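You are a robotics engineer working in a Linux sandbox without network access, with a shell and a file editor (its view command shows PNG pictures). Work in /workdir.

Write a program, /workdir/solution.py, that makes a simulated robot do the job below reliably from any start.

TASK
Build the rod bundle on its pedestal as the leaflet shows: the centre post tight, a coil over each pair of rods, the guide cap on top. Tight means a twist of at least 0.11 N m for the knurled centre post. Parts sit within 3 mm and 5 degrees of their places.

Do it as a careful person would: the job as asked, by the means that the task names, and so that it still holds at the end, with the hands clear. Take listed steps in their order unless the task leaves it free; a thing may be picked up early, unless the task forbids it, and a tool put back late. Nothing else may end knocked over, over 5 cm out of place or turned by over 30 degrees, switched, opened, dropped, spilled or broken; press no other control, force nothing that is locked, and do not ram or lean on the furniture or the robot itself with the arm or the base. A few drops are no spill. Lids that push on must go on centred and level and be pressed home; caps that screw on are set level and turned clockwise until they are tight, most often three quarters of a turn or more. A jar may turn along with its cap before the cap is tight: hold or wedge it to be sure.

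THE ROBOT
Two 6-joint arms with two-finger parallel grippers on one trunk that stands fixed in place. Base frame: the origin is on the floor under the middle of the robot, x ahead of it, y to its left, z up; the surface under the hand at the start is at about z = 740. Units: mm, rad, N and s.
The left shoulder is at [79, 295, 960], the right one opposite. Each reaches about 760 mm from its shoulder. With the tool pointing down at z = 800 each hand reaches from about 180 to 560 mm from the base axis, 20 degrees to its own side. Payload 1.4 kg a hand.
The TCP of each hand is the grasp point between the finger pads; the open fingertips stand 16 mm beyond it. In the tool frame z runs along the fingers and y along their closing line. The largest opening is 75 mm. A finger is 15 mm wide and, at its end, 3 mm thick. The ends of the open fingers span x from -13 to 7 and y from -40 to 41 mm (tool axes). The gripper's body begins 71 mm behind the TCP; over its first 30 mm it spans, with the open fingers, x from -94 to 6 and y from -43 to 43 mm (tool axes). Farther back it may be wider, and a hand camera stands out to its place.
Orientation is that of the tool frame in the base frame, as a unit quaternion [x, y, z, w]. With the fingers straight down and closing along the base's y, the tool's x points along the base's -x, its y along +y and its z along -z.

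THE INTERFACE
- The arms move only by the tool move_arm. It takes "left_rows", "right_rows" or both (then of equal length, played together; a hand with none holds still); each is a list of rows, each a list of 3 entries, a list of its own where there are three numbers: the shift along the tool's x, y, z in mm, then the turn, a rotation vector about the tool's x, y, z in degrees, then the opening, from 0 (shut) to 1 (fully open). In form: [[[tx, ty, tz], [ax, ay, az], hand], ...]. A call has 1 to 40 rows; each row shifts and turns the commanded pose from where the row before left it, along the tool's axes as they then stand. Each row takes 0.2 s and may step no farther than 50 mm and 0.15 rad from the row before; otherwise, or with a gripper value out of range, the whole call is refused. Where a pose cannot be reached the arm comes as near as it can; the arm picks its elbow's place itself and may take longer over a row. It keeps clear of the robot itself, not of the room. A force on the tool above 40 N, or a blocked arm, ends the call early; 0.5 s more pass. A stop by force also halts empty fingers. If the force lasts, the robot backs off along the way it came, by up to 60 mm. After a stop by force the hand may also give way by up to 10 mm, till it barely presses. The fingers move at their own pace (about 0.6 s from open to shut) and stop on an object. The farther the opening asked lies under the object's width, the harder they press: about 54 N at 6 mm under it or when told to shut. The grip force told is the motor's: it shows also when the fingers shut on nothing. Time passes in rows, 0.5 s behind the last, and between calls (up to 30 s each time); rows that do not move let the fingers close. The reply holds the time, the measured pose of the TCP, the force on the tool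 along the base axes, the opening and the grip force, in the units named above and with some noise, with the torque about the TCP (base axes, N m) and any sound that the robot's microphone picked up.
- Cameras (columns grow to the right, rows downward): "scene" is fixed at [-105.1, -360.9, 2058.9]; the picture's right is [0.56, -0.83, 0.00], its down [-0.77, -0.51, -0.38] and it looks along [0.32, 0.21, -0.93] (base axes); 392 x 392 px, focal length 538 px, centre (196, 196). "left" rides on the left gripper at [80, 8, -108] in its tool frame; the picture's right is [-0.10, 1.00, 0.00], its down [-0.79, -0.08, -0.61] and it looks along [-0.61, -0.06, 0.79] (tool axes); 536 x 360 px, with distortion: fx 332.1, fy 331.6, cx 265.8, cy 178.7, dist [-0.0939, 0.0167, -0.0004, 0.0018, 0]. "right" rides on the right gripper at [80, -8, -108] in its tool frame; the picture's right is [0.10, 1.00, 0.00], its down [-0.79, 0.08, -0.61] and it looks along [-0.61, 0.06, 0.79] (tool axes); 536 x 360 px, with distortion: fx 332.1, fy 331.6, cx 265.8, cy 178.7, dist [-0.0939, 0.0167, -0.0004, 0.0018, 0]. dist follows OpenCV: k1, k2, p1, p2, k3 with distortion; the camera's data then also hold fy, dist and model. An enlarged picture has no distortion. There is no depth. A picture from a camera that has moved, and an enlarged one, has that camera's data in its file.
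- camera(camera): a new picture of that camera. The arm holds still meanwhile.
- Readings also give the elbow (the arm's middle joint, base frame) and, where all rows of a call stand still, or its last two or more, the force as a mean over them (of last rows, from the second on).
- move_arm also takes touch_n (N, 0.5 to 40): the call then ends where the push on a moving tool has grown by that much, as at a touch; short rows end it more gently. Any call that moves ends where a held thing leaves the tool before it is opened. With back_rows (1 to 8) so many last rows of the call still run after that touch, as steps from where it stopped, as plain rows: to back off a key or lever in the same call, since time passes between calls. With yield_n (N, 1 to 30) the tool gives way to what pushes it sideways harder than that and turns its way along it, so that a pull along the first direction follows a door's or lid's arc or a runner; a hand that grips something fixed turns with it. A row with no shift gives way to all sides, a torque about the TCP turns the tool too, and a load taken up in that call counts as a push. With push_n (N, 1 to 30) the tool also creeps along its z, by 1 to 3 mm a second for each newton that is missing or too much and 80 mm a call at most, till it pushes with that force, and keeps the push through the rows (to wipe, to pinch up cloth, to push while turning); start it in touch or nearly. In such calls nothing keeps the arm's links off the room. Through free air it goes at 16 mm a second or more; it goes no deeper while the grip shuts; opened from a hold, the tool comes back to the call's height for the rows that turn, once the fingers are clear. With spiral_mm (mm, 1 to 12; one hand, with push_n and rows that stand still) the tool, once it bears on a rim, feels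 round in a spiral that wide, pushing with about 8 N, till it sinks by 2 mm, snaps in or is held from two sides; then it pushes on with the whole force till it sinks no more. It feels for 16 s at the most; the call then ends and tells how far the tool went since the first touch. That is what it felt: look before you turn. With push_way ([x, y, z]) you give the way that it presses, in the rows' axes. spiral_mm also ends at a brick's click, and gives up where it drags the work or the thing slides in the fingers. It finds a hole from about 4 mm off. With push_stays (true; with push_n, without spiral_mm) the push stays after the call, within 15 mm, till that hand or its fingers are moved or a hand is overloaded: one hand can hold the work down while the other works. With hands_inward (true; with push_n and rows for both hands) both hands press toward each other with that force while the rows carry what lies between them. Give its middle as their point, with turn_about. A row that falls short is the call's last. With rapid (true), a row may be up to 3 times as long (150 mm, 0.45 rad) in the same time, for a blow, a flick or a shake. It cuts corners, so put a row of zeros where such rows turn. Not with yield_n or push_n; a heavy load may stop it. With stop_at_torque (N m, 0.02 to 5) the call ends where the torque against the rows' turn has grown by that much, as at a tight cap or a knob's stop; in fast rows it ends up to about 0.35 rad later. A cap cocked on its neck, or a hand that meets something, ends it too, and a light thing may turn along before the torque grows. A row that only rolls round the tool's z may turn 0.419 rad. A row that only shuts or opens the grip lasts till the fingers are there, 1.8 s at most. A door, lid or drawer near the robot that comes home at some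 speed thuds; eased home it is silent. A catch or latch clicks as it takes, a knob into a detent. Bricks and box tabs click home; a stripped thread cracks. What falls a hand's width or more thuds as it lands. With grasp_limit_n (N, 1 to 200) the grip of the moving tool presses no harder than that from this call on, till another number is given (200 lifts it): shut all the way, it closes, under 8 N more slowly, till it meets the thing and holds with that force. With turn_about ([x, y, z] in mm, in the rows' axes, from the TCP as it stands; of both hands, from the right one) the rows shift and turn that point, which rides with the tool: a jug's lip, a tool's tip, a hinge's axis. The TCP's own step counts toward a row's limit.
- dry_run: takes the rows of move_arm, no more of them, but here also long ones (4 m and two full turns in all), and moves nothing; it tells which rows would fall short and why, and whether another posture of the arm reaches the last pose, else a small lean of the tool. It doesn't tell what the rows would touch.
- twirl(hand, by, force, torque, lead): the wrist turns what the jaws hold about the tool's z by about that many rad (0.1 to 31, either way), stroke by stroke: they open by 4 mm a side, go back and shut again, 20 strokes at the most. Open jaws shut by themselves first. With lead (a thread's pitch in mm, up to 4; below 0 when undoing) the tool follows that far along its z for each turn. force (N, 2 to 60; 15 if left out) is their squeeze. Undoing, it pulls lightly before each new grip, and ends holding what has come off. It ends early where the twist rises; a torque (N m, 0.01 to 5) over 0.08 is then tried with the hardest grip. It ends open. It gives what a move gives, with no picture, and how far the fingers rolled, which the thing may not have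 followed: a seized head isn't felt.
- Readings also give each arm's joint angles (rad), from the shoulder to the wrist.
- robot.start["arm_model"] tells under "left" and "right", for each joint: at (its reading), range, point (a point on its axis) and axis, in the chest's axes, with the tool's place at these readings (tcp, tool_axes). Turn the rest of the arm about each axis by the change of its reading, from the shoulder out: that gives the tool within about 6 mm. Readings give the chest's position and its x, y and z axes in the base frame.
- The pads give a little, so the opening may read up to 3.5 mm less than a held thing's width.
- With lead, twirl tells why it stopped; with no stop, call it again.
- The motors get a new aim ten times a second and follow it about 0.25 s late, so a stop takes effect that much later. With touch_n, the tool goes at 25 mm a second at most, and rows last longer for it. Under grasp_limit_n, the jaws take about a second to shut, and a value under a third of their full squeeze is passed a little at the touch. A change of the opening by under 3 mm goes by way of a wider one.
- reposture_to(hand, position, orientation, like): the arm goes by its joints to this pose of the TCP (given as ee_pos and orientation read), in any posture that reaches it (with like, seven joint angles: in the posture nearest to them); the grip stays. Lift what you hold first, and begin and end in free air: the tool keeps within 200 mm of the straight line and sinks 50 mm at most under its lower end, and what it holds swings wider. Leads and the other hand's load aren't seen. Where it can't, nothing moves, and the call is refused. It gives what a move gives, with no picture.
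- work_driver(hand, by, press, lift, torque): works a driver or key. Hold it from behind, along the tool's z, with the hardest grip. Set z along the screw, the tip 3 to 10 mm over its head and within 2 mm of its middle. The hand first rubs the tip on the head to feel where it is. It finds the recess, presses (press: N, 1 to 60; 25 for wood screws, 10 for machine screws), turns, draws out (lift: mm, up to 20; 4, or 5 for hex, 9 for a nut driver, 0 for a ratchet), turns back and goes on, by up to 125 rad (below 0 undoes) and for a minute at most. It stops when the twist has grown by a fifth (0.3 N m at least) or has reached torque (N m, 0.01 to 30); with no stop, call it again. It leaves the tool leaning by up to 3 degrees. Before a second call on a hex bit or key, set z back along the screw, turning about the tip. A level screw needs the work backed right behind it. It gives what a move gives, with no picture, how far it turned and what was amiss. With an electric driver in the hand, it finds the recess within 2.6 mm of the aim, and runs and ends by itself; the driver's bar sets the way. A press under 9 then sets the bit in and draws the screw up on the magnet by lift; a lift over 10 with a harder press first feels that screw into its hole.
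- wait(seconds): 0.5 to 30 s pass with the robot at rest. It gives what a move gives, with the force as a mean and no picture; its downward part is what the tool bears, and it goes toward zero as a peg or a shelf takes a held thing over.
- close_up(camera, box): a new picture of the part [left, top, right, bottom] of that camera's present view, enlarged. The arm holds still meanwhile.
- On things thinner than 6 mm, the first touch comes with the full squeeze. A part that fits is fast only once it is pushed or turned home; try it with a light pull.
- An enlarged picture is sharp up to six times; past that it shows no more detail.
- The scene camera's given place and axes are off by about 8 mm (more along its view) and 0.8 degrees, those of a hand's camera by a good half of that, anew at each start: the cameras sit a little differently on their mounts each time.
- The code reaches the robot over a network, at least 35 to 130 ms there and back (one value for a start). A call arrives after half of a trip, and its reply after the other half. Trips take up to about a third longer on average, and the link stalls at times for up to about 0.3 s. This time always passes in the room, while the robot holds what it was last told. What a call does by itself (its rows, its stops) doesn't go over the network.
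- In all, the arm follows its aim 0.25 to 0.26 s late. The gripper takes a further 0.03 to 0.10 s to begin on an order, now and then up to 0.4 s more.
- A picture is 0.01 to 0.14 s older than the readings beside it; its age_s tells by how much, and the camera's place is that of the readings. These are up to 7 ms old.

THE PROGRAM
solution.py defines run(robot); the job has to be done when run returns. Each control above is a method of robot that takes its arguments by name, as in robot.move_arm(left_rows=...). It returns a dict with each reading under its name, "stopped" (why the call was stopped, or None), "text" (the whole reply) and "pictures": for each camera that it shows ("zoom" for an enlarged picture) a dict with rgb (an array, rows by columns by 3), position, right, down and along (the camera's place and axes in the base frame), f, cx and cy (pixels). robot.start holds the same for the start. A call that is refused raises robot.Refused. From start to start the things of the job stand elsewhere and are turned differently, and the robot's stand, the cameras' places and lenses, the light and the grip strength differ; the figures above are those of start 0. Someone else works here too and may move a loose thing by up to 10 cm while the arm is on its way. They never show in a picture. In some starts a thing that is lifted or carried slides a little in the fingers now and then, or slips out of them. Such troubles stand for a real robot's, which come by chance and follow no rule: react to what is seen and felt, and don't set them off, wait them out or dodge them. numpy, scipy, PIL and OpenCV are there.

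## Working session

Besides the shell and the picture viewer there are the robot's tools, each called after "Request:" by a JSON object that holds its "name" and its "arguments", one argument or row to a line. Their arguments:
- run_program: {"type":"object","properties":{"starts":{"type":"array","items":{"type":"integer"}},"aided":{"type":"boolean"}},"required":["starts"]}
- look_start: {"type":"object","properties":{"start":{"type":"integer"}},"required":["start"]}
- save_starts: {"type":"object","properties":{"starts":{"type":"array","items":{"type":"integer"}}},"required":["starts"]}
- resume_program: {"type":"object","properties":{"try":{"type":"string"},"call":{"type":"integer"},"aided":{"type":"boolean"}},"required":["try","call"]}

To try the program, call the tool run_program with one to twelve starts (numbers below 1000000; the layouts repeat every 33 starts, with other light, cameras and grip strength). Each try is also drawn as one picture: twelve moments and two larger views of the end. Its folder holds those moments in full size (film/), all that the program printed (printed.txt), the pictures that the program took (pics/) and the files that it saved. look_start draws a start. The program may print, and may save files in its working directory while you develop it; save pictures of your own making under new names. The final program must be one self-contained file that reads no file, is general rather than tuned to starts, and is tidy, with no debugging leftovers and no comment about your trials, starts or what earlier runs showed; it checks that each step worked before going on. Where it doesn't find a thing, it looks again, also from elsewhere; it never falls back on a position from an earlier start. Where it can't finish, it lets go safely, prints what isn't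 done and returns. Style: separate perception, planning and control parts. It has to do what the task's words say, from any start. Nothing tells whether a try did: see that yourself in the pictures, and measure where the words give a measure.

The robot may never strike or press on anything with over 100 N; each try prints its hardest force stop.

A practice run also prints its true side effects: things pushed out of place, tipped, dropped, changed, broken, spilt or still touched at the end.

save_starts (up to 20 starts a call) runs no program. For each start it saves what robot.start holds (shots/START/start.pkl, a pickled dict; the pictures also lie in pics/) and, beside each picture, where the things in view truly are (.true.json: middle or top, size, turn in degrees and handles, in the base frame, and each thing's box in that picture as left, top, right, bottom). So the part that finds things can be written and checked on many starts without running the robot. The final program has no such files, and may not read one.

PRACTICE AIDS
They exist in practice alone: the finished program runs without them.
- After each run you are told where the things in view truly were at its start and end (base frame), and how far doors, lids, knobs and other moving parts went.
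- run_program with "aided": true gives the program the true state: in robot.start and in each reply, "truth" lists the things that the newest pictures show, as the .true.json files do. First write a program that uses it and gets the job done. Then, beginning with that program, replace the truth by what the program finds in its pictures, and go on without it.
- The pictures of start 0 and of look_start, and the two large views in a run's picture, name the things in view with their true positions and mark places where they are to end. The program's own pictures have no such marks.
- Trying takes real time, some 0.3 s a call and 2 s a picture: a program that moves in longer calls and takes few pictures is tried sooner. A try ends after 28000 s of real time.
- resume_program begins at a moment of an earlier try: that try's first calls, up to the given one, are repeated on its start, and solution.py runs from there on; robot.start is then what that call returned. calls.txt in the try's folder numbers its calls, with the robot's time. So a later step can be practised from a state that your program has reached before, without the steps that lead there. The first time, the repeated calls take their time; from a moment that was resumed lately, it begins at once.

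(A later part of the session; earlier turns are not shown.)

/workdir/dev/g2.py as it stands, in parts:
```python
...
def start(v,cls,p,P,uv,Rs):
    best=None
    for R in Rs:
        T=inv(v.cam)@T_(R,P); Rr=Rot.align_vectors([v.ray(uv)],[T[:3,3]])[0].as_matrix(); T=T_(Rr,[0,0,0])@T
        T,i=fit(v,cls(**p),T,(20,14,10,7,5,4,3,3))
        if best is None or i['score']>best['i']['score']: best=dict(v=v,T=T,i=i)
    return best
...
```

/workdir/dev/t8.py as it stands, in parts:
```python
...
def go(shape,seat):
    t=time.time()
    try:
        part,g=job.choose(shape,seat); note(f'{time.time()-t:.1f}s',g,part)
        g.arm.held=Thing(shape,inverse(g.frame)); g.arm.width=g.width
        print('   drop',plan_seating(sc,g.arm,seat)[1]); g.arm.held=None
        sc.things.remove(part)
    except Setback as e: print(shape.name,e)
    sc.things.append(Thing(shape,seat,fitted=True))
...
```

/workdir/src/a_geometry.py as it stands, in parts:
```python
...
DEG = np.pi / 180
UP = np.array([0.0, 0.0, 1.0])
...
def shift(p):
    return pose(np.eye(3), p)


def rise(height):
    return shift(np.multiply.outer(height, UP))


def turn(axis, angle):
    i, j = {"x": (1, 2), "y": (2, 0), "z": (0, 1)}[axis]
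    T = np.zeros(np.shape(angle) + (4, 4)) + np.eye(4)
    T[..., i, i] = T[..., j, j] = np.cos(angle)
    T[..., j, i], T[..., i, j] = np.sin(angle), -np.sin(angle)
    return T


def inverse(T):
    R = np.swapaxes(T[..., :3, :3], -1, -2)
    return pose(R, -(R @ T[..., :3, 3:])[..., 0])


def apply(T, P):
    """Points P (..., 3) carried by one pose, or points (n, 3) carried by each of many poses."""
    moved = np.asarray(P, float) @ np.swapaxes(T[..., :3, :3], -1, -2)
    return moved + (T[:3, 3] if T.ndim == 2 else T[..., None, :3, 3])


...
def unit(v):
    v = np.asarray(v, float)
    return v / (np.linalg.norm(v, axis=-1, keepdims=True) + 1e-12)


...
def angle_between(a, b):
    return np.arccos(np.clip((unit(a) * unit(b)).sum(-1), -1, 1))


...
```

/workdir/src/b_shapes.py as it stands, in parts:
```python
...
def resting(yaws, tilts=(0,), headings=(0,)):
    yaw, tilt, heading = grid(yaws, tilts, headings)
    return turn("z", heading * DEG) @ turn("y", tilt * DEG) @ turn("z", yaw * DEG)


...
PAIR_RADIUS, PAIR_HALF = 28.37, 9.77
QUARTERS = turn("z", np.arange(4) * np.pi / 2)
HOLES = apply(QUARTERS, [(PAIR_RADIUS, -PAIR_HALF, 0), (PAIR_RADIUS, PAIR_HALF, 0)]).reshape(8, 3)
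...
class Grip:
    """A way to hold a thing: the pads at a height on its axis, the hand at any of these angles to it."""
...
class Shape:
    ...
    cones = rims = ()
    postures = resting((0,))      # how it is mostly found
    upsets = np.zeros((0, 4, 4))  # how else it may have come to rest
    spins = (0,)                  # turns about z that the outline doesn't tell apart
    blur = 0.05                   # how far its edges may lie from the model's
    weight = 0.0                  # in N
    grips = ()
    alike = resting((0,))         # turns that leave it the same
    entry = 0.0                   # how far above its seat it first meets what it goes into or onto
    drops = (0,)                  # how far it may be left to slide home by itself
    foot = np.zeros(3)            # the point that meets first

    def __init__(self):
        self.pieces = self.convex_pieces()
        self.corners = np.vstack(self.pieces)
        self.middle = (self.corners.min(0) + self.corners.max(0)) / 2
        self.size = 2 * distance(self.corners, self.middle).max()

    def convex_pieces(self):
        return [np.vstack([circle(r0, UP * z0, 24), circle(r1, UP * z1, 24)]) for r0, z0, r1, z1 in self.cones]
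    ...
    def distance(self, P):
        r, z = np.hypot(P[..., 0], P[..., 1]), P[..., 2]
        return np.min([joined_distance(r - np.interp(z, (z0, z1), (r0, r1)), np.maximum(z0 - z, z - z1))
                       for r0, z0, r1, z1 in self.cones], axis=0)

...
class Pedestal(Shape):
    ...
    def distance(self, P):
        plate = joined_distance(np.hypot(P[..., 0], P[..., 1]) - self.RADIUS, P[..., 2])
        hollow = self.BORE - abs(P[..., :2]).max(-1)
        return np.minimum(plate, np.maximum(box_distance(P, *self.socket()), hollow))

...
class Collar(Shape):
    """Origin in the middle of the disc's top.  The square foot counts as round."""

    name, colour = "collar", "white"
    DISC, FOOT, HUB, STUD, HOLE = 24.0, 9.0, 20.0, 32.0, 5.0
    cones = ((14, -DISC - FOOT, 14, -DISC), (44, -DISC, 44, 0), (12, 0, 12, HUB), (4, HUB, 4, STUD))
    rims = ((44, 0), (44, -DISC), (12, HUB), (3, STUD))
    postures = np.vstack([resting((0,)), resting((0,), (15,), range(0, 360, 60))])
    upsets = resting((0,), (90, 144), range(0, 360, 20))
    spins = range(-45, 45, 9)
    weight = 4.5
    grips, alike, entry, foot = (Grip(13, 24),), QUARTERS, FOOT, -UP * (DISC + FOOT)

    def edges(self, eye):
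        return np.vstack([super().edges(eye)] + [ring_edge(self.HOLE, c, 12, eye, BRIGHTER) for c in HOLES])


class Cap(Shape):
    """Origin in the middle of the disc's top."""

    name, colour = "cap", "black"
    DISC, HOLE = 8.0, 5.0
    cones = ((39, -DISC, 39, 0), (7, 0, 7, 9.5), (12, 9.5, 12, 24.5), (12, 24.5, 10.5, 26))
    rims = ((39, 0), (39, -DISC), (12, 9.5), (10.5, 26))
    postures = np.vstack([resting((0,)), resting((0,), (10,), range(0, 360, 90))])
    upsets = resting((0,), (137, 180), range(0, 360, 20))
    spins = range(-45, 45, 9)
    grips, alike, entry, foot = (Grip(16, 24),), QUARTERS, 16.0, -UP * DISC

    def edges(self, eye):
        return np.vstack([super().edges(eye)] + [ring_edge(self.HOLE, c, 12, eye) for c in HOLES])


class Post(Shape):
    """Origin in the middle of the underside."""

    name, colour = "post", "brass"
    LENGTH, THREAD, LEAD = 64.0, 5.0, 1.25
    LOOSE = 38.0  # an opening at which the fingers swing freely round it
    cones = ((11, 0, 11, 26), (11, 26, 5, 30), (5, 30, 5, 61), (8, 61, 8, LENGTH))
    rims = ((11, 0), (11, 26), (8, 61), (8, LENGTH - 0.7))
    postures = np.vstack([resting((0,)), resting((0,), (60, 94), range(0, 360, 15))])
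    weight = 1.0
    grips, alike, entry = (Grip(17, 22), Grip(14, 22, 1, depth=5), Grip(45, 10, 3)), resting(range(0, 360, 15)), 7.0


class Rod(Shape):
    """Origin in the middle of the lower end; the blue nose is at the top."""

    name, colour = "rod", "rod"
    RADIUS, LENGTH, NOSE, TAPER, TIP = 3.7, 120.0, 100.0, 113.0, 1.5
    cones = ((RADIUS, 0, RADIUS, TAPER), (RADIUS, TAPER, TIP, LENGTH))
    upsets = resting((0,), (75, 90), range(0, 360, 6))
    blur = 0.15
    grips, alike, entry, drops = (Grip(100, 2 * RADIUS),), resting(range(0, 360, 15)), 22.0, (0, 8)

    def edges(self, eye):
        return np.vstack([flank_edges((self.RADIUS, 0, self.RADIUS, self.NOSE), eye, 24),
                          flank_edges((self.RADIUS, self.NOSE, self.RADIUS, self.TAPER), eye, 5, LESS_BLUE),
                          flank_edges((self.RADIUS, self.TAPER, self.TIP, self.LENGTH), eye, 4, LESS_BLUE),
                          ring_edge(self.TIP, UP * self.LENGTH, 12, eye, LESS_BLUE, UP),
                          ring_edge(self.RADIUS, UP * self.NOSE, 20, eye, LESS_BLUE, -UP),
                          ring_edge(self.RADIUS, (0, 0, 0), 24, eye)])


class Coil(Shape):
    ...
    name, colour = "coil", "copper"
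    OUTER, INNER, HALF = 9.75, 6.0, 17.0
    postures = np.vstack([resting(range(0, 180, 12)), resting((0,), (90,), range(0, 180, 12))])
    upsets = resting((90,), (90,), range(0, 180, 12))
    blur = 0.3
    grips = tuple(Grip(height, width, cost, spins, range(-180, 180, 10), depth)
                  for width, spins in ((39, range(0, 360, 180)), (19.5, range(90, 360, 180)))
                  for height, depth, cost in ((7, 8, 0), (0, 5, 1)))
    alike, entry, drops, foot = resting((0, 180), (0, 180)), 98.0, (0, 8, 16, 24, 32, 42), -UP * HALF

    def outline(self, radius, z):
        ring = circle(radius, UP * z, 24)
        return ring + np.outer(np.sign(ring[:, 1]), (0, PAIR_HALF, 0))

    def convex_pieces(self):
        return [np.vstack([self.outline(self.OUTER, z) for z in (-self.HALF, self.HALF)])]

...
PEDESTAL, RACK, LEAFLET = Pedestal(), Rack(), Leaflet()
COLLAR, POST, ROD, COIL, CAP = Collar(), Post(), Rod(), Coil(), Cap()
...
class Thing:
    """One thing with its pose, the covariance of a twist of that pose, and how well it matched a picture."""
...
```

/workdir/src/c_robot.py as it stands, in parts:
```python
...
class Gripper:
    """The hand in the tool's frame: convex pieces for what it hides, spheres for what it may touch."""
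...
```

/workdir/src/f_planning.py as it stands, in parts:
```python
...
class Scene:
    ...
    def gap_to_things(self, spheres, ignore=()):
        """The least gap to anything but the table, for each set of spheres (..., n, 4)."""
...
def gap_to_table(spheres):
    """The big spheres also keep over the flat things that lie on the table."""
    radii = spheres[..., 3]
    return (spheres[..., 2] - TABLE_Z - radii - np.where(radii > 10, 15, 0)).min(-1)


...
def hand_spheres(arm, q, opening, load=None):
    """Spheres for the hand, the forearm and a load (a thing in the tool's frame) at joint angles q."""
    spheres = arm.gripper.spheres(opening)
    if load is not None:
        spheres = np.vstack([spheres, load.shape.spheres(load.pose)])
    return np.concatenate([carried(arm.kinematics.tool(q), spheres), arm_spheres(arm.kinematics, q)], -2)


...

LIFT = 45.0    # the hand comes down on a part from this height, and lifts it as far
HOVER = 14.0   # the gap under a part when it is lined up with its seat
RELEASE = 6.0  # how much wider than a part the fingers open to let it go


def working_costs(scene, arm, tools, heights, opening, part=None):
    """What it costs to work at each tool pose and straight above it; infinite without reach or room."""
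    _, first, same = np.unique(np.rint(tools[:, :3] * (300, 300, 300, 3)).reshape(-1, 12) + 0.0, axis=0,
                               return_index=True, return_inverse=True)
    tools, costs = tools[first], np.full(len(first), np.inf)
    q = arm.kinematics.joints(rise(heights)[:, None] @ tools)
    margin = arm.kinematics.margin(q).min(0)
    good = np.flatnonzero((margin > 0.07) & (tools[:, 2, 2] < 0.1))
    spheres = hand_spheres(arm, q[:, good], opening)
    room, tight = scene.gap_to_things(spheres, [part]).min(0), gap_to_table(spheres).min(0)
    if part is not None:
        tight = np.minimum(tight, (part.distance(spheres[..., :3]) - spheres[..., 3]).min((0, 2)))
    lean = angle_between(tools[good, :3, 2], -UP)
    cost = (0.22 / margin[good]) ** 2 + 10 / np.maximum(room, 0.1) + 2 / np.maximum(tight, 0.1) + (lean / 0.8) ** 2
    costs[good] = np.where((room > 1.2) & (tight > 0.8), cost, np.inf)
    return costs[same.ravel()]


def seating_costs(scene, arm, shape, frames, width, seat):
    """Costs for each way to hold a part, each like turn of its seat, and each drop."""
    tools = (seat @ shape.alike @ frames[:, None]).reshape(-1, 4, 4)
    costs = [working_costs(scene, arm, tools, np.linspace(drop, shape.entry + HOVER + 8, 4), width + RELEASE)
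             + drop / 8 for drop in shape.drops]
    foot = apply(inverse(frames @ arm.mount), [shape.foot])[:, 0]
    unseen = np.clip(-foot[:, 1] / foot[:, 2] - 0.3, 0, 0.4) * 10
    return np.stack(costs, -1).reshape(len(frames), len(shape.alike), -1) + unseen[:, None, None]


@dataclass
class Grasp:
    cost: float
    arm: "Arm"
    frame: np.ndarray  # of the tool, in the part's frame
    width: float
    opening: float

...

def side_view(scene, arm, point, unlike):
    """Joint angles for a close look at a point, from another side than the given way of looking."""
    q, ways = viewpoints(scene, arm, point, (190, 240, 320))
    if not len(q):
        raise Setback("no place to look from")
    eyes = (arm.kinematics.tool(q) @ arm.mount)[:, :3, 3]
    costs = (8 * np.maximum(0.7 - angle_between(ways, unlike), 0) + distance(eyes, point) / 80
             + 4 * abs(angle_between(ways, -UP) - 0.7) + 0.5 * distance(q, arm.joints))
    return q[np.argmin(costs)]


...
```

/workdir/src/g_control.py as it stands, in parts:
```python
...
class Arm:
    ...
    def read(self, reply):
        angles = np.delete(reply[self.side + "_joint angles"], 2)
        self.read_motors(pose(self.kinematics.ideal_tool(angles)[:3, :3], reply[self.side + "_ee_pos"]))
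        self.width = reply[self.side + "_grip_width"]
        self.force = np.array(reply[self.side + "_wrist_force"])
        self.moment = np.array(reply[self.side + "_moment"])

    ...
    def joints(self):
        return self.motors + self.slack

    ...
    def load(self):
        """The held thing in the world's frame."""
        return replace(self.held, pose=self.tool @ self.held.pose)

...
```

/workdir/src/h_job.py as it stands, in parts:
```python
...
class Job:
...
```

View /workdir/v/scenes0.png

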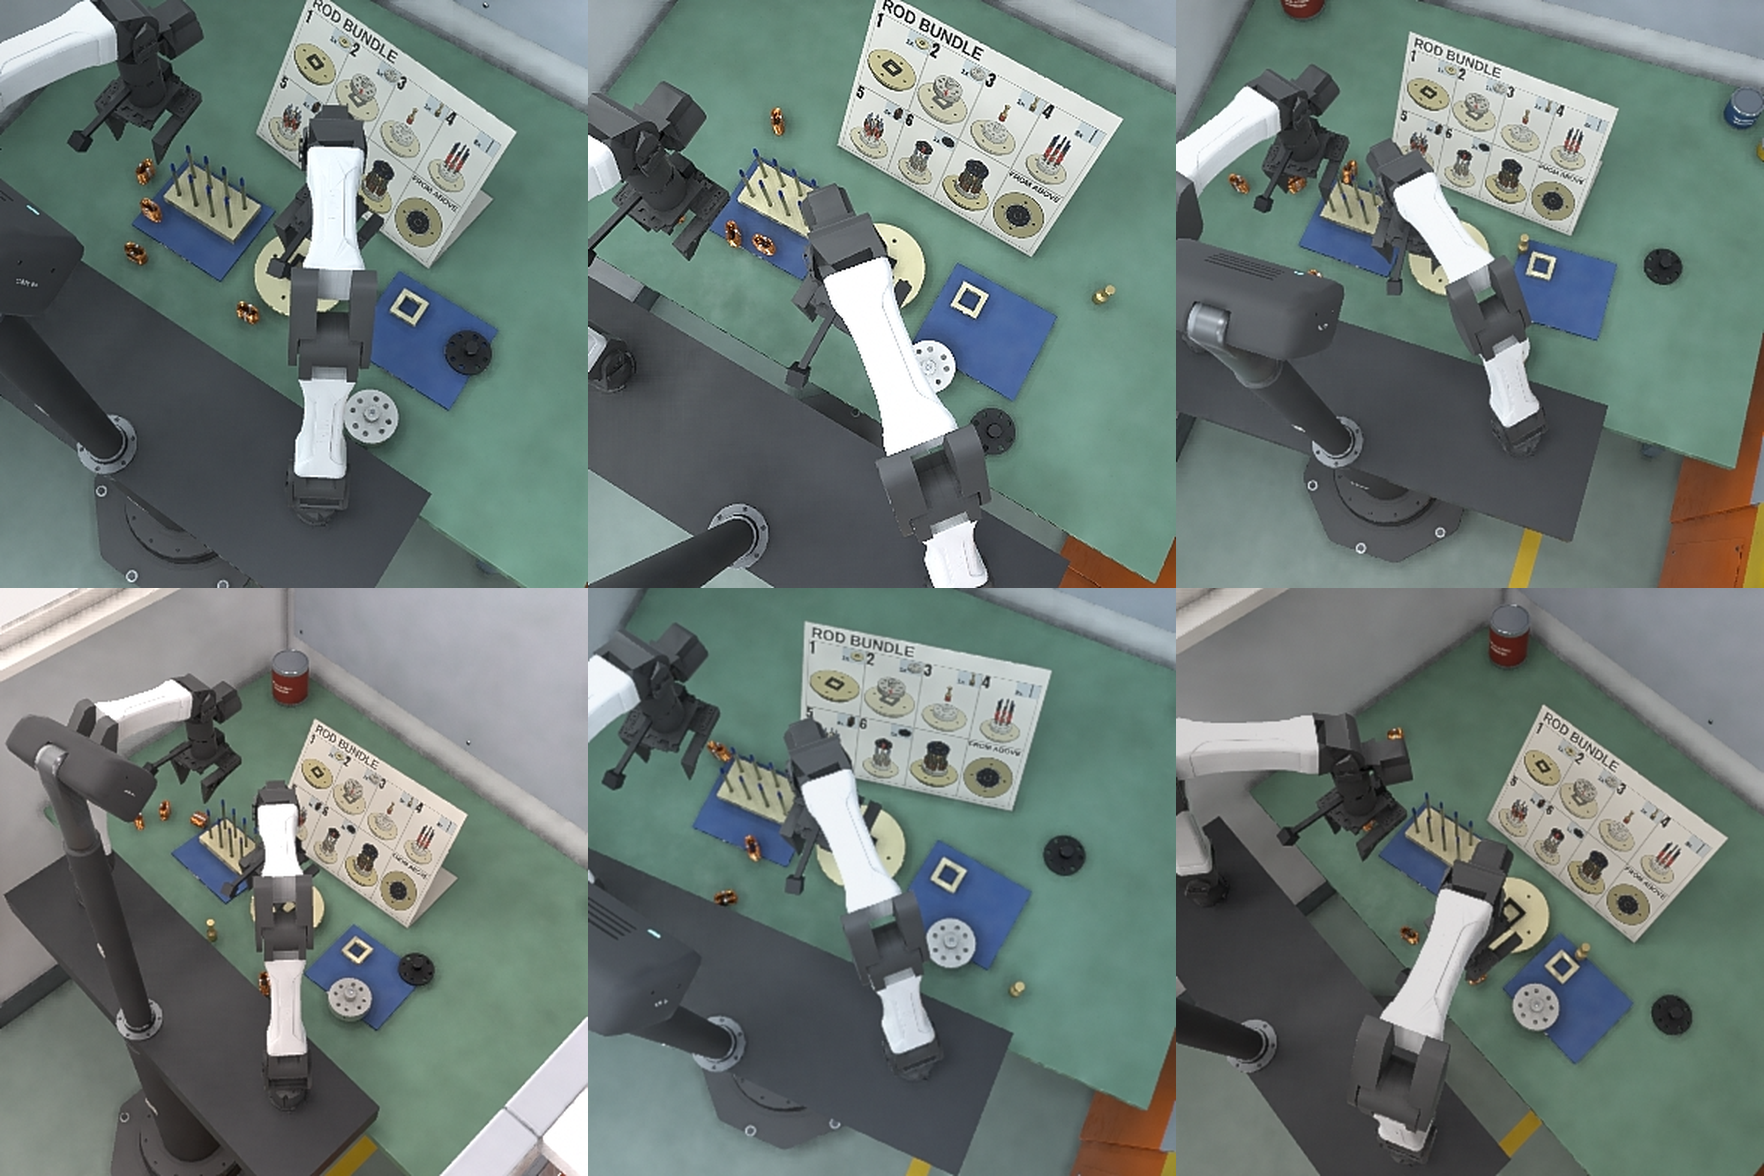

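```bash
cd /workdir; cp -r src src_old1; python - <<'EOF'
import re
p='src/b_shapes.py'; s=open(p).read()
s=s.replace('''    entry = 0.0                   # how far above its seat it first meets what it goes into or onto
    drops = (0,)                  # how far it may be left to slide home by itself
    foot = np.zeros(3)            # the point that meets first
''','''    foot = np.zeros(3)            # the middle of its underside
''')
s=s.replace("grips, alike, entry, foot = (Grip(13, 24),), QUARTERS, FOOT, -UP * (DISC + FOOT)","grips, alike, foot = (Grip(13, 24),), QUARTERS, -UP * (DISC + FOOT)")
s=s.replace("grips, alike, entry, foot = (Grip(16, 24),), QUARTERS, 16.0, -UP * DISC","weight = 1.0\n    grips, alike, foot = (Grip(16, 24),), QUARTERS, -UP * DISC")
s=s.replace("grips, alike, entry = (Grip(17, 22), Grip(14, 22, 1, depth=5), Grip(45, 10, 3)), resting(range(0, 360, 15)), 7.0","grips, alike = (Grip(17, 22), Grip(14, 22, 1, depth=5), Grip(45, 10, 3)), resting(range(0, 360, 15))")
s=s.replace("grips, alike, entry, drops = (Grip(100, 2 * RADIUS),), resting(range(0, 360, 15)), 22.0, (0, 8)","weight = 0.5\n    grips, alike = (Grip(100, 2 * RADIUS),), resting(range(0, 360, 15))")
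s=s.replace("    alike, entry, drops, foot = resting((0, 180), (0, 180)), 98.0, (0, 8, 16, 24, 32, 42), -UP * HALF","    weight = 0.5\n    alike, foot = resting((0, 180), (0, 180)), -UP * HALF")
open(p,'w').write(s)

p='src/f_planning.py'; s=open(p).read()
a=s.index('LIFT = 45.0'); b=s.index('def side_view')
new='''LIFT = 45.0    # the hand comes down on a part from this height, and lifts it as far
HOVER = 22.0   # the gap under a part when it is lined up with its seat
RELEASE = 6.0  # how much wider than a part the fingers open to let it go


@dataclass(eq=False)
class Seat:
    """Where a part is to go: a place in the frame of a base, or of the world where there is no base."""

    shape: Shape
    base: Thing
    place: np.ndarray
    entry: float = 0.0   # how far above the place the part first meets what it goes into or onto
    drops: tuple = (0,)  # how far it may be left to slide home by itself
    rods: tuple = ()     # the rods that it slides over
    part: Thing = None

    @property
    def pose(self):
        return self.place if self.base is None else self.base.pose @ self.place


@dataclass
class Grasp:
    cost: float
    arm: "Arm"
    frame: np.ndarray  # of the tool, in the part's frame
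    width: float
    opening: float


def working_costs(scene, arm, tools, heights, opening, part=None):
    """What it costs to work at each tool pose and straight above it; infinite without reach or room."""
    _, first, same = np.unique(np.rint(tools[:, :3] * (300, 300, 300, 3)).reshape(-1, 12) + 0.0, axis=0,
                               return_index=True, return_inverse=True)
    tools, costs = tools[first], np.full(len(first), np.inf)
    q = arm.kinematics.joints(rise(heights)[:, None] @ tools)
    margin = arm.kinematics.margin(q).min(0)
    good = np.flatnonzero((margin > 0.07) & (tools[:, 2, 2] < 0.1))
    spheres = hand_spheres(arm, q[:, good], opening)
    room, tight = scene.gap_to_things(spheres, [part]).min(0), gap_to_table(spheres).min(0)
    if part is not None:
        tight = np.minimum(tight, (part.distance(spheres[..., :3]) - spheres[..., 3]).min((0, 2)))
    lean = angle_between(tools[good, :3, 2], -UP)
    cost = (0.22 / margin[good]) ** 2 + 10 / np.maximum(room, 0.1) + 2 / np.maximum(tight, 0.1) + (lean / 0.8) ** 2
    costs[good] = np.where((room > 1.2) & (tight > 0.8), cost, np.inf)
    return costs[same.ravel()]


def sight_costs(scene, arm, tools, point):
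    """What it costs that the camera, at each tool pose, sees a point badly or not at all."""
    cameras = tools @ arm.mount
    seen = apply(inverse(cameras), [point])[:, 0]
    ray = point + unit(cameras[:, :3, 3] - point)[:, None] * np.arange(20, 130, 6)[:, None]
    gaps = scene.gap_to_things(np.concatenate([ray, 0 * ray[..., :1]], -1))
    return 10 * np.clip(-seen[:, 1] / seen[:, 2] - 0.25, 0, 0.4) + 0.4 * np.clip(6 - gaps, 0, 8)


def seating_costs(scene, arm, seat, frames, width):
    """Costs for each way to hold a part, each like turn of its seat, and each drop."""
    tools = (seat.pose @ seat.shape.alike @ frames[:, None]).reshape(-1, 4, 4)
    top = seat.entry + HOVER
    costs = np.stack([working_costs(scene, arm, tools, np.array([drop, top + 5]), width + RELEASE) + (drop / 20) ** 2
                      for drop in seat.drops], -1)
    good = np.isfinite(costs).any(1)
    mouth = apply(seat.pose, seat.shape.foot + UP * seat.entry)
    costs[good] += sight_costs(scene, arm, rise(top) @ tools[good], mouth)[:, None]
    return costs.reshape(len(frames), len(seat.shape.alike), -1)


def all_grasps(arms, shape):
    return [Grasp(grip.cost, arm, frame, grip.width, Gripper.FULL)
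            for arm in arms for grip in shape.grips for frame in grip.frames()]


def batches(grasps):
    """Grasps in groups of the same arm and width, each with its frames."""
    for arm, width in {(grasp.arm, grasp.width): None for grasp in grasps}:
        batch = [grasp for grasp in grasps if grasp.arm is arm and grasp.width == width]
        yield arm, width, batch, np.array([grasp.frame for grasp in batch])


def that_take(scene, grasps, part):
    """Those of the grasps that can take a part as it lies, with the cost of that added."""
    found = []
    for arm, width, batch, frames in batches(grasps):
        openings = np.minimum(width + np.array([24, 16, 10]), Gripper.FULL)
        costs = np.array([working_costs(scene, arm, part.pose @ frames, np.array([0, 20, LIFT]), opening, part)
                          + 12 / (opening - width) for opening in openings])
        found += [replace(grasp, cost=grasp.cost + cost.min(), opening=openings[np.argmin(cost)])
                  for grasp, cost in zip(batch, costs.T) if np.isfinite(cost.min())]
    return found


def that_seat(scene, grasps, seat):
    """Those of the grasps that can bring a part to a seat, with the cost of that added."""
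    found = []
    for arm, width, batch, frames in batches(grasps):
        costs = seating_costs(scene, arm, seat, frames, width).min((1, 2))
        found += [replace(grasp, cost=grasp.cost + cost) for grasp, cost in zip(batch, costs) if np.isfinite(cost)]
    return found


def cheapest(grasps):
    return min(grasps, key=lambda grasp: grasp.cost, default=Grasp(np.inf, None, None, 0, 0))


def plan_seating(scene, arm, seat):
    """The like turn of a seat and the drop that suit the part as the hand holds it, and their cost."""
    costs = seating_costs(scene, arm, seat, inverse(arm.held.pose)[None], arm.width)[0]
    alike, drop = np.unravel_index(np.argmin(costs), costs.shape)
    return seat.shape.alike[alike], seat.drops[drop], costs.min()


'''
open(p,'w').write(s[:a]+new+s[b:])
EOF
cat > dev/world.py <<'EOF'
exec(open('/workdir/dev/lib.py').read())
class R: n=0;t=0
ROBOT=R()
def truth_of(n):
    out=[]
    for f in sorted(glob.glob(f'/workdir/shots/{n}/pics/*.true.json')):
        for t in json.load(open(f))['things']:
            if not any(o['name']==t['name'] and o['centre']==t['centre'] for o in out): out.append(t)
    return out
def world(n):
    class Fake: start=pickle.load(open(f'/workdir/shots/{n}/start.pkl','rb'))
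    job=Job(Fake); sc=job.scene; T=truth_of(n)
    get=lambda s:[t for t in T if s in t['name']]
    rods=get('tipped rod'); mid=np.mean([r['centre'] for r in rods],0)
    ped=get('pedestal'); P=np.array(ped[0]['centre'][:2]) if ped else np.array(get('rod board')[0]['centre'][:2])+(0,-215)
    job.pedestal=Thing(PEDESTAL,shift((*P,772)),fitted=True)
    sc.things=[job.pedestal,Thing(LEAFLET,shift((P[0]+155,P[1],740)),fitted=True),Thing(RACK,shift((mid[0],mid[1],766))@turn('z',(rods[0]['yaw']+90)*DEG))]
    for name,shape in(('tipped rod',ROD),('collar',COLLAR),('post',POST),('coil',COIL),('cap',CAP)):
        for t in get(name):
            R_=turn('z',(t['yaw']+(90 if shape is COIL and 0 else 0))*DEG)@turn('y',t['tilt']*DEG)
            sc.things.append(Thing(shape,shift(t['centre'])@R_@shift(-shape.middle)))
    sc.bounds=np.array([(170,-750),(1000,640)])
    return job
EOF
cat > dev/p1.py <<'EOF'
exec(open('/workdir/dev/world.py').read())
def desc(g):
    z=g.frame[:3,2]; return f'{g.arm.side[0]} w{g.width:.0f} p{np.arctan2(np.hypot(z[0],z[1]),-z[2])/DEG*(1 if g.frame[2,0]<=0 else -1):.0f}'
seen=set()
for n in range(33):
    job=world(n); sc=job.scene; P=tuple(job.pedestal.pose[:2,3])
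    if P in seen: continue
    seen.add(P); C=Thing(COLLAR,job.pedestal.pose@rise(34.),fitted=True)
    sc.things=[t for t in sc.things if t.shape in(PEDESTAL,LEAFLET,RACK)]+[C,Thing(POST,C.pose@rise(20.),fitted=True)]+[Thing(ROD,C.pose@shift(h-UP*20),fitted=True) for h in HOLES]
    t=time.time(); line=f'{n} {P}: '
    for k,Q in enumerate(QUARTERS):
        seat=Seat(COIL,C,Q@shift((PAIR_RADIUS,0,17)),100,(0,8,16,24,32,40,48,56,64))
        line+='\n    '+['far','left','near','right'][k]
        for arm in job.arms:
            g=cheapest(that_seat(sc,all_grasps([arm],COIL),seat))
            if g.arm is None: line+='  | none'; continue
            arm.held=Thing(COIL,inverse(g.frame)); arm.width=g.width; a,d,c=plan_seating(sc,arm,seat); arm.held=None
            line+=f'  | {desc(replace(g,frame=a@g.frame))} drop {d} cost {g.cost:.1f}'
    print(line,f'{time.time()-t:.1f}s',flush=True)
EOF
python dev/p1.py
```

```text
0 (np.float64(380.0), np.float64(-60.0)): 
    far  | l w20 p30 drop 48 cost 12.5  | r w39 p10 drop 40 cost 8.3
    left  | l w39 p60 drop 8 cost 4.1  | r w39 p10 drop 40 cost 8.5
    near  | l w39 p60 drop 8 cost 4.2  | r w39 p60 drop 8 cost 4.3
    right  | l w20 p30 drop 48 cost 12.7  | r w39 p-30 drop 0 cost 3.5 3.0s
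1 (np.float64(430.0), np.float64(40.0)): 
    far  | l w39 p20 drop 56 cost 12.3  | r w20 p30 drop 48 cost 13.6
    left  | l w39 p-30 drop 0 cost 3.9  | r w20 p30 drop 48 cost 12.8
    near  | l w39 p60 drop 8 cost 4.1  | r w39 p60 drop 8 cost 4.2
    right  | l w20 p20 drop 56 cost 12.2  | r w39 p60 drop 8 cost 4.2 2.8s
3 (np.float64(380.0), np.float64(40.0)): 
    far  | l w39 p10 drop 40 cost 9.1  | r w20 p30 drop 48 cost 12.4
    left  | l w39 p60 drop 8 cost 4.3  | r w20 p30 drop 48 cost 12.5
    near  | l w39 p60 drop 8 cost 4.2  | r w39 p60 drop 8 cost 4.1
    right  | l w39 p10 drop 40 cost 9.3  | r w39 p60 drop 8 cost 4.1 2.9s
5 (np.float64(480.0), np.float64(-110.0)): 
    far  | none  | r w39 p20 drop 56 cost 12.3
    left  | l w39 p60 drop 8 cost 4.2  | r w20 p20 drop 56 cost 12.1
    near  | l w39 p60 drop 8 cost 4.2  | r w39 p60 drop 8 cost 4.2
    right  | none  | r w39 p-20 drop 8 cost 2.3 2.8s
7 (np.float64(380.0), np.float64(-110.0)): 
    far  | l w20 p40 drop 64 cost 14.7  | r w39 p10 drop 40 cost 7.8
    left  | l w39 p60 drop 8 cost 4.2  | r w39 p0 drop 32 cost 5.6
    near  | l w39 p60 drop 8 cost 4.2  | r w39 p60 drop 8 cost 4.5
    right  | l w20 p40 drop 64 cost 15.3  | r w39 p-20 drop 0 cost 2.2 3.3s
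9 (np.float64(480.0), np.float64(-10.0)): 
    far  | l w20 p40 drop 64 cost 17.4  | r w20 p40 drop 64 cost 15.1
    left  | l w39 p60 drop 8 cost 4.3  | r w20 p30 drop 48 cost 12.5
    near  | l w39 p60 drop 8 cost 4.2  | r w39 p60 drop 8 cost 4.0
    right  | l w20 p40 drop 64 cost 14.7  | r w39 p60 drop 8 cost 4.1 2.6s
10 (np.float64(430.0), np.float64(-160.0)): 
    far  | l w20 p50 drop 64 cost 19.5  | r w39 p10 drop 40 cost 8.1
    left  | l w39 p60 drop 8 cost 4.2  | r w39 p0 drop 32 cost 6.7
    near  | l w39 p60 drop 8 cost 4.2  | r w39 p60 drop 8 cost 4.4
    right  | none  | r w39 p-20 drop 0 cost 2.1 3.0s
11 (np.float64(430.0), np.float64(-10.0)): 
    far  | l w20 p30 drop 48 cost 12.9  | r w20 p30 drop 48 cost 12.8
    left  | l w39 p60 drop 8 cost 4.3  | r w20 p30 drop 48 cost 12.5
    near  | l w39 p60 drop 8 cost 4.2  | r w39 p60 drop 8 cost 4.2
    right  | l w20 p30 drop 48 cost 12.5  | r w39 p60 drop 8 cost 4.3 2.6s
13 (np.float64(430.0), np.float64(-110.0)): 
    far  | l w20 p50 drop 64 cost 18.5  | r w39 p10 drop 40 cost 9.4
    left  | l w39 p60 drop 8 cost 4.2  | r w39 p10 drop 40 cost 10.1
    near  | l w39 p60 drop 8 cost 4.2  | r w39 p60 drop 8 cost 4.2
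    right  | l w20 p50 drop 64 cost 18.7  | r w39 p-20 drop 0 cost 2.1 3.2s
15 (np.float64(380.0), np.float64(-10.0)): 
    far  | l w39 p20 drop 56 cost 12.5  | r w39 p20 drop 56 cost 12.3
    left  | l w39 p60 drop 8 cost 4.3  | r w20 p20 drop 56 cost 12.2
    near  | l w39 p60 drop 8 cost 4.3  | r w39 p60 drop 8 cost 4.2
    right  | l w20 p30 drop 48 cost 12.5  | r w39 p60 drop 8 cost 4.2 2.6s
16 (np.float64(480.0), np.float64(40.0)): 
    far  | l w20 p40 drop 64 cost 15.1  | r w20 p50 drop 64 cost 18.5
    left  | l w39 p-30 drop 0 cost 3.3  | r w20 p40 drop 64 cost 14.8
    near  | l w39 p60 drop 8 cost 4.1  | r w39 p60 drop 8 cost 4.1
    right  | l w20 p30 drop 48 cost 12.4  | r w39 p60 drop 8 cost 4.1 2.7s
18 (np.float64(414.0), np.float64(-18.0)): 
    far  | l w20 p30 drop 48 cost 12.6  | r w39 p20 drop 56 cost 12.5
    left  | l w39 p60 drop 8 cost 4.2  | r w20 p20 drop 56 cost 12.4
    near  | l w39 p60 drop 8 cost 4.2  | r w39 p60 drop 8 cost 4.2
    right  | l w20 p30 drop 48 cost 12.5  | r w39 p60 drop 8 cost 4.3 2.6s
19 (np.float64(494.0), np.float64(-113.0)): 
    far  | none  | r w39 p20 drop 56 cost 12.7
    left  | l w39 p60 drop 8 cost 4.1  | r w20 p20 drop 56 cost 12.3
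    near  | l w39 p60 drop 8 cost 4.1  | r w39 p60 drop 8 cost 4.2
    right  | none  | r w39 p-20 drop 8 cost 2.5 2.4s
21 (np.float64(480.0), np.float64(-60.0)): 
    far  | l w20 p50 drop 64 cost 18.7  | r w20 p40 drop 64 cost 15.1
    left  | l w39 p60 drop 8 cost 4.1  | r w20 p30 drop 48 cost 12.4
    near  | l w39 p60 drop 8 cost 4.1  | r w39 p60 drop 8 cost 4.2
    right  | l w20 p50 drop 64 cost 18.4  | r w39 p-20 drop 0 cost 2.7 2.4s
25 (np.float64(530.0), np.float64(-60.0)): 
    far  | none  | none
    left  | l w39 p60 drop 8 cost 4.1  | r w20 p30 drop 48 cost 12.9
    near  | l w39 p60 drop 8 cost 4.1  | r w39 p60 drop 8 cost 4.1
    right  | l w20 p50 drop 64 cost 19.1  | r w39 p-30 drop 8 cost 2.9 2.1s
26 (np.float64(478.0), np.float64(51.0)): 
    far  | l w20 p40 drop 64 cost 15.0  | r w20 p50 drop 64 cost 18.7
    left  | l w39 p-30 drop 0 cost 3.0  | r w20 p40 drop 64 cost 15.2
    near  | l w39 p60 drop 8 cost 4.0  | r w39 p60 drop 8 cost 4.2
    right  | l w20 p30 drop 48 cost 12.3  | r w39 p60 drop 8 cost 4.2 2.4s
27 (np.float64(380.0), np.float64(-160.0)): 
    far  | l w20 p40 drop 64 cost 15.6  | r w39 p0 drop 32 cost 5.8
    left  | l w39 p60 drop 8 cost 4.1  | r w39 p0 drop 16 cost 3.8
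    near  | l w39 p60 drop 8 cost 4.1  | r w39 p60 drop 8 cost 5.2
    right  | none  | r w39 p-20 drop 0 cost 1.9 2.9s
30 (np.float64(480.0), np.float64(-160.0)): 
    far  | none  | r w39 p20 drop 56 cost 12.1
    left  | l w39 p60 drop 8 cost 4.1  | r w20 p20 drop 56 cost 12.0
    near  | l w39 p60 drop 8 cost 4.2  | r w39 p60 drop 8 cost 4.2
    right  | none  | r w39 p-20 drop 8 cost 2.5 2.4s
32 (np.float64(395.0), np.float64(-108.0)): 
    far  | l w20 p40 drop 64 cost 14.7  | r w39 p10 drop 40 cost 8.0
    left  | l w39 p60 drop 8 cost 4.2  | r w39 p0 drop 32 cost 6.8
    near  | l w39 p60 drop 8 cost 4.2  | r w39 p60 drop 8 cost 4.4
    right  | l w20 p40 drop 64 cost 16.4  | r w39 p-20 drop 0 cost 2.2 3.1s
```

```bash
cd /workdir; sed -i 's/(0,8,16,24,32,40,48,56,64)/(0,8,16,24,32,40,48,56,64,72,80)/; s/^for n in range(33):/HOVER=float(sys.argv[1])\nfor n in (25,9,30,16,11):/' dev/p1.py; python dev/p1.py 22 | grep -v near; python dev/p1.py 8 | grep -v near
```

```text
25 (np.float64(530.0), np.float64(-60.0)): 
    far  | l w39 p50 drop 80 cost 20.3  | r w39 p40 drop 72 cost 17.1
    left  | l w39 p60 drop 8 cost 4.1  | r w20 p30 drop 48 cost 12.9
    right  | l w20 p50 drop 72 cost 17.9  | r w39 p-30 drop 8 cost 2.9 2.9s
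9 (np.float64(480.0), np.float64(-10.0)): 
    far  | l w39 p40 drop 72 cost 17.2  | r w20 p40 drop 64 cost 15.1
    left  | l w39 p60 drop 8 cost 4.3  | r w20 p30 drop 48 cost 12.5
    right  | l w20 p40 drop 64 cost 14.7  | r w39 p60 drop 8 cost 4.1 3.1s
30 (np.float64(480.0), np.float64(-160.0)): 
    far  | l w20 p70 drop 80 cost 21.5  | r w39 p20 drop 56 cost 12.1
    left  | l w39 p60 drop 8 cost 4.1  | r w20 p20 drop 56 cost 12.0
    right  | l w39 p60 drop 80 cost 21.7  | r w39 p-20 drop 8 cost 2.5 3.3s
16 (np.float64(480.0), np.float64(40.0)): 
    far  | l w20 p40 drop 64 cost 15.1  | r w39 p40 drop 72 cost 17.2
    left  | l w39 p-30 drop 0 cost 3.3  | r w20 p40 drop 64 cost 14.8
    right  | l w20 p30 drop 48 cost 12.4  | r w39 p60 drop 8 cost 4.1 3.0s
11 (np.float64(430.0), np.float64(-10.0)): 
    far  | l w20 p30 drop 48 cost 12.9  | r w20 p30 drop 48 cost 12.8
    left  | l w39 p60 drop 8 cost 4.3  | r w20 p30 drop 48 cost 12.5
    right  | l w20 p30 drop 48 cost 12.5  | r w39 p60 drop 8 cost 4.3 3.1s
25 (np.float64(530.0), np.float64(-60.0)): 
    far  | l w39 p50 drop 80 cost 19.1  | r w39 p30 drop 64 cost 15.3
    left  | l w39 p60 drop 8 cost 3.8  | r w20 p30 drop 48 cost 11.8
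    right  | l w20 p50 drop 72 cost 16.5  | r w39 p-30 drop 0 cost 2.7 3.3s
9 (np.float64(480.0), np.float64(-10.0)): 
    far  | l w20 p40 drop 64 cost 14.4  | r w20 p40 drop 64 cost 14.0
    left  | l w39 p60 drop 8 cost 3.8  | r w20 p30 drop 48 cost 11.8
    right  | l w20 p30 drop 48 cost 12.2  | r w39 p60 drop 8 cost 3.8 3.4s
30 (np.float64(480.0), np.float64(-160.0)): 
    far  | l w20 p60 drop 72 cost 19.4  | r w39 p20 drop 56 cost 11.7
    left  | l w39 p60 drop 8 cost 3.7  | r w20 p30 drop 48 cost 11.6
    right  | l w39 p60 drop 80 cost 20.2  | r w39 p-20 drop 8 cost 2.2 3.7s
16 (np.float64(480.0), np.float64(40.0)): 
    far  | l w20 p40 drop 64 cost 14.1  | r w39 p40 drop 72 cost 16.3
    left  | l w39 p-30 drop 0 cost 3.3  | r w20 p40 drop 64 cost 13.8
    right  | l w20 p30 drop 48 cost 11.7  | r w39 p60 drop 8 cost 3.8 3.2s
11 (np.float64(430.0), np.float64(-10.0)): 
    far  | l w20 p30 drop 48 cost 11.9  | r w20 p30 drop 48 cost 11.9
    left  | l w39 p60 drop 8 cost 3.8  | r w20 p30 drop 48 cost 11.7
    right  | l w20 p30 drop 48 cost 11.7  | r w39 p60 drop 8 cost 3.8 3.3s
```

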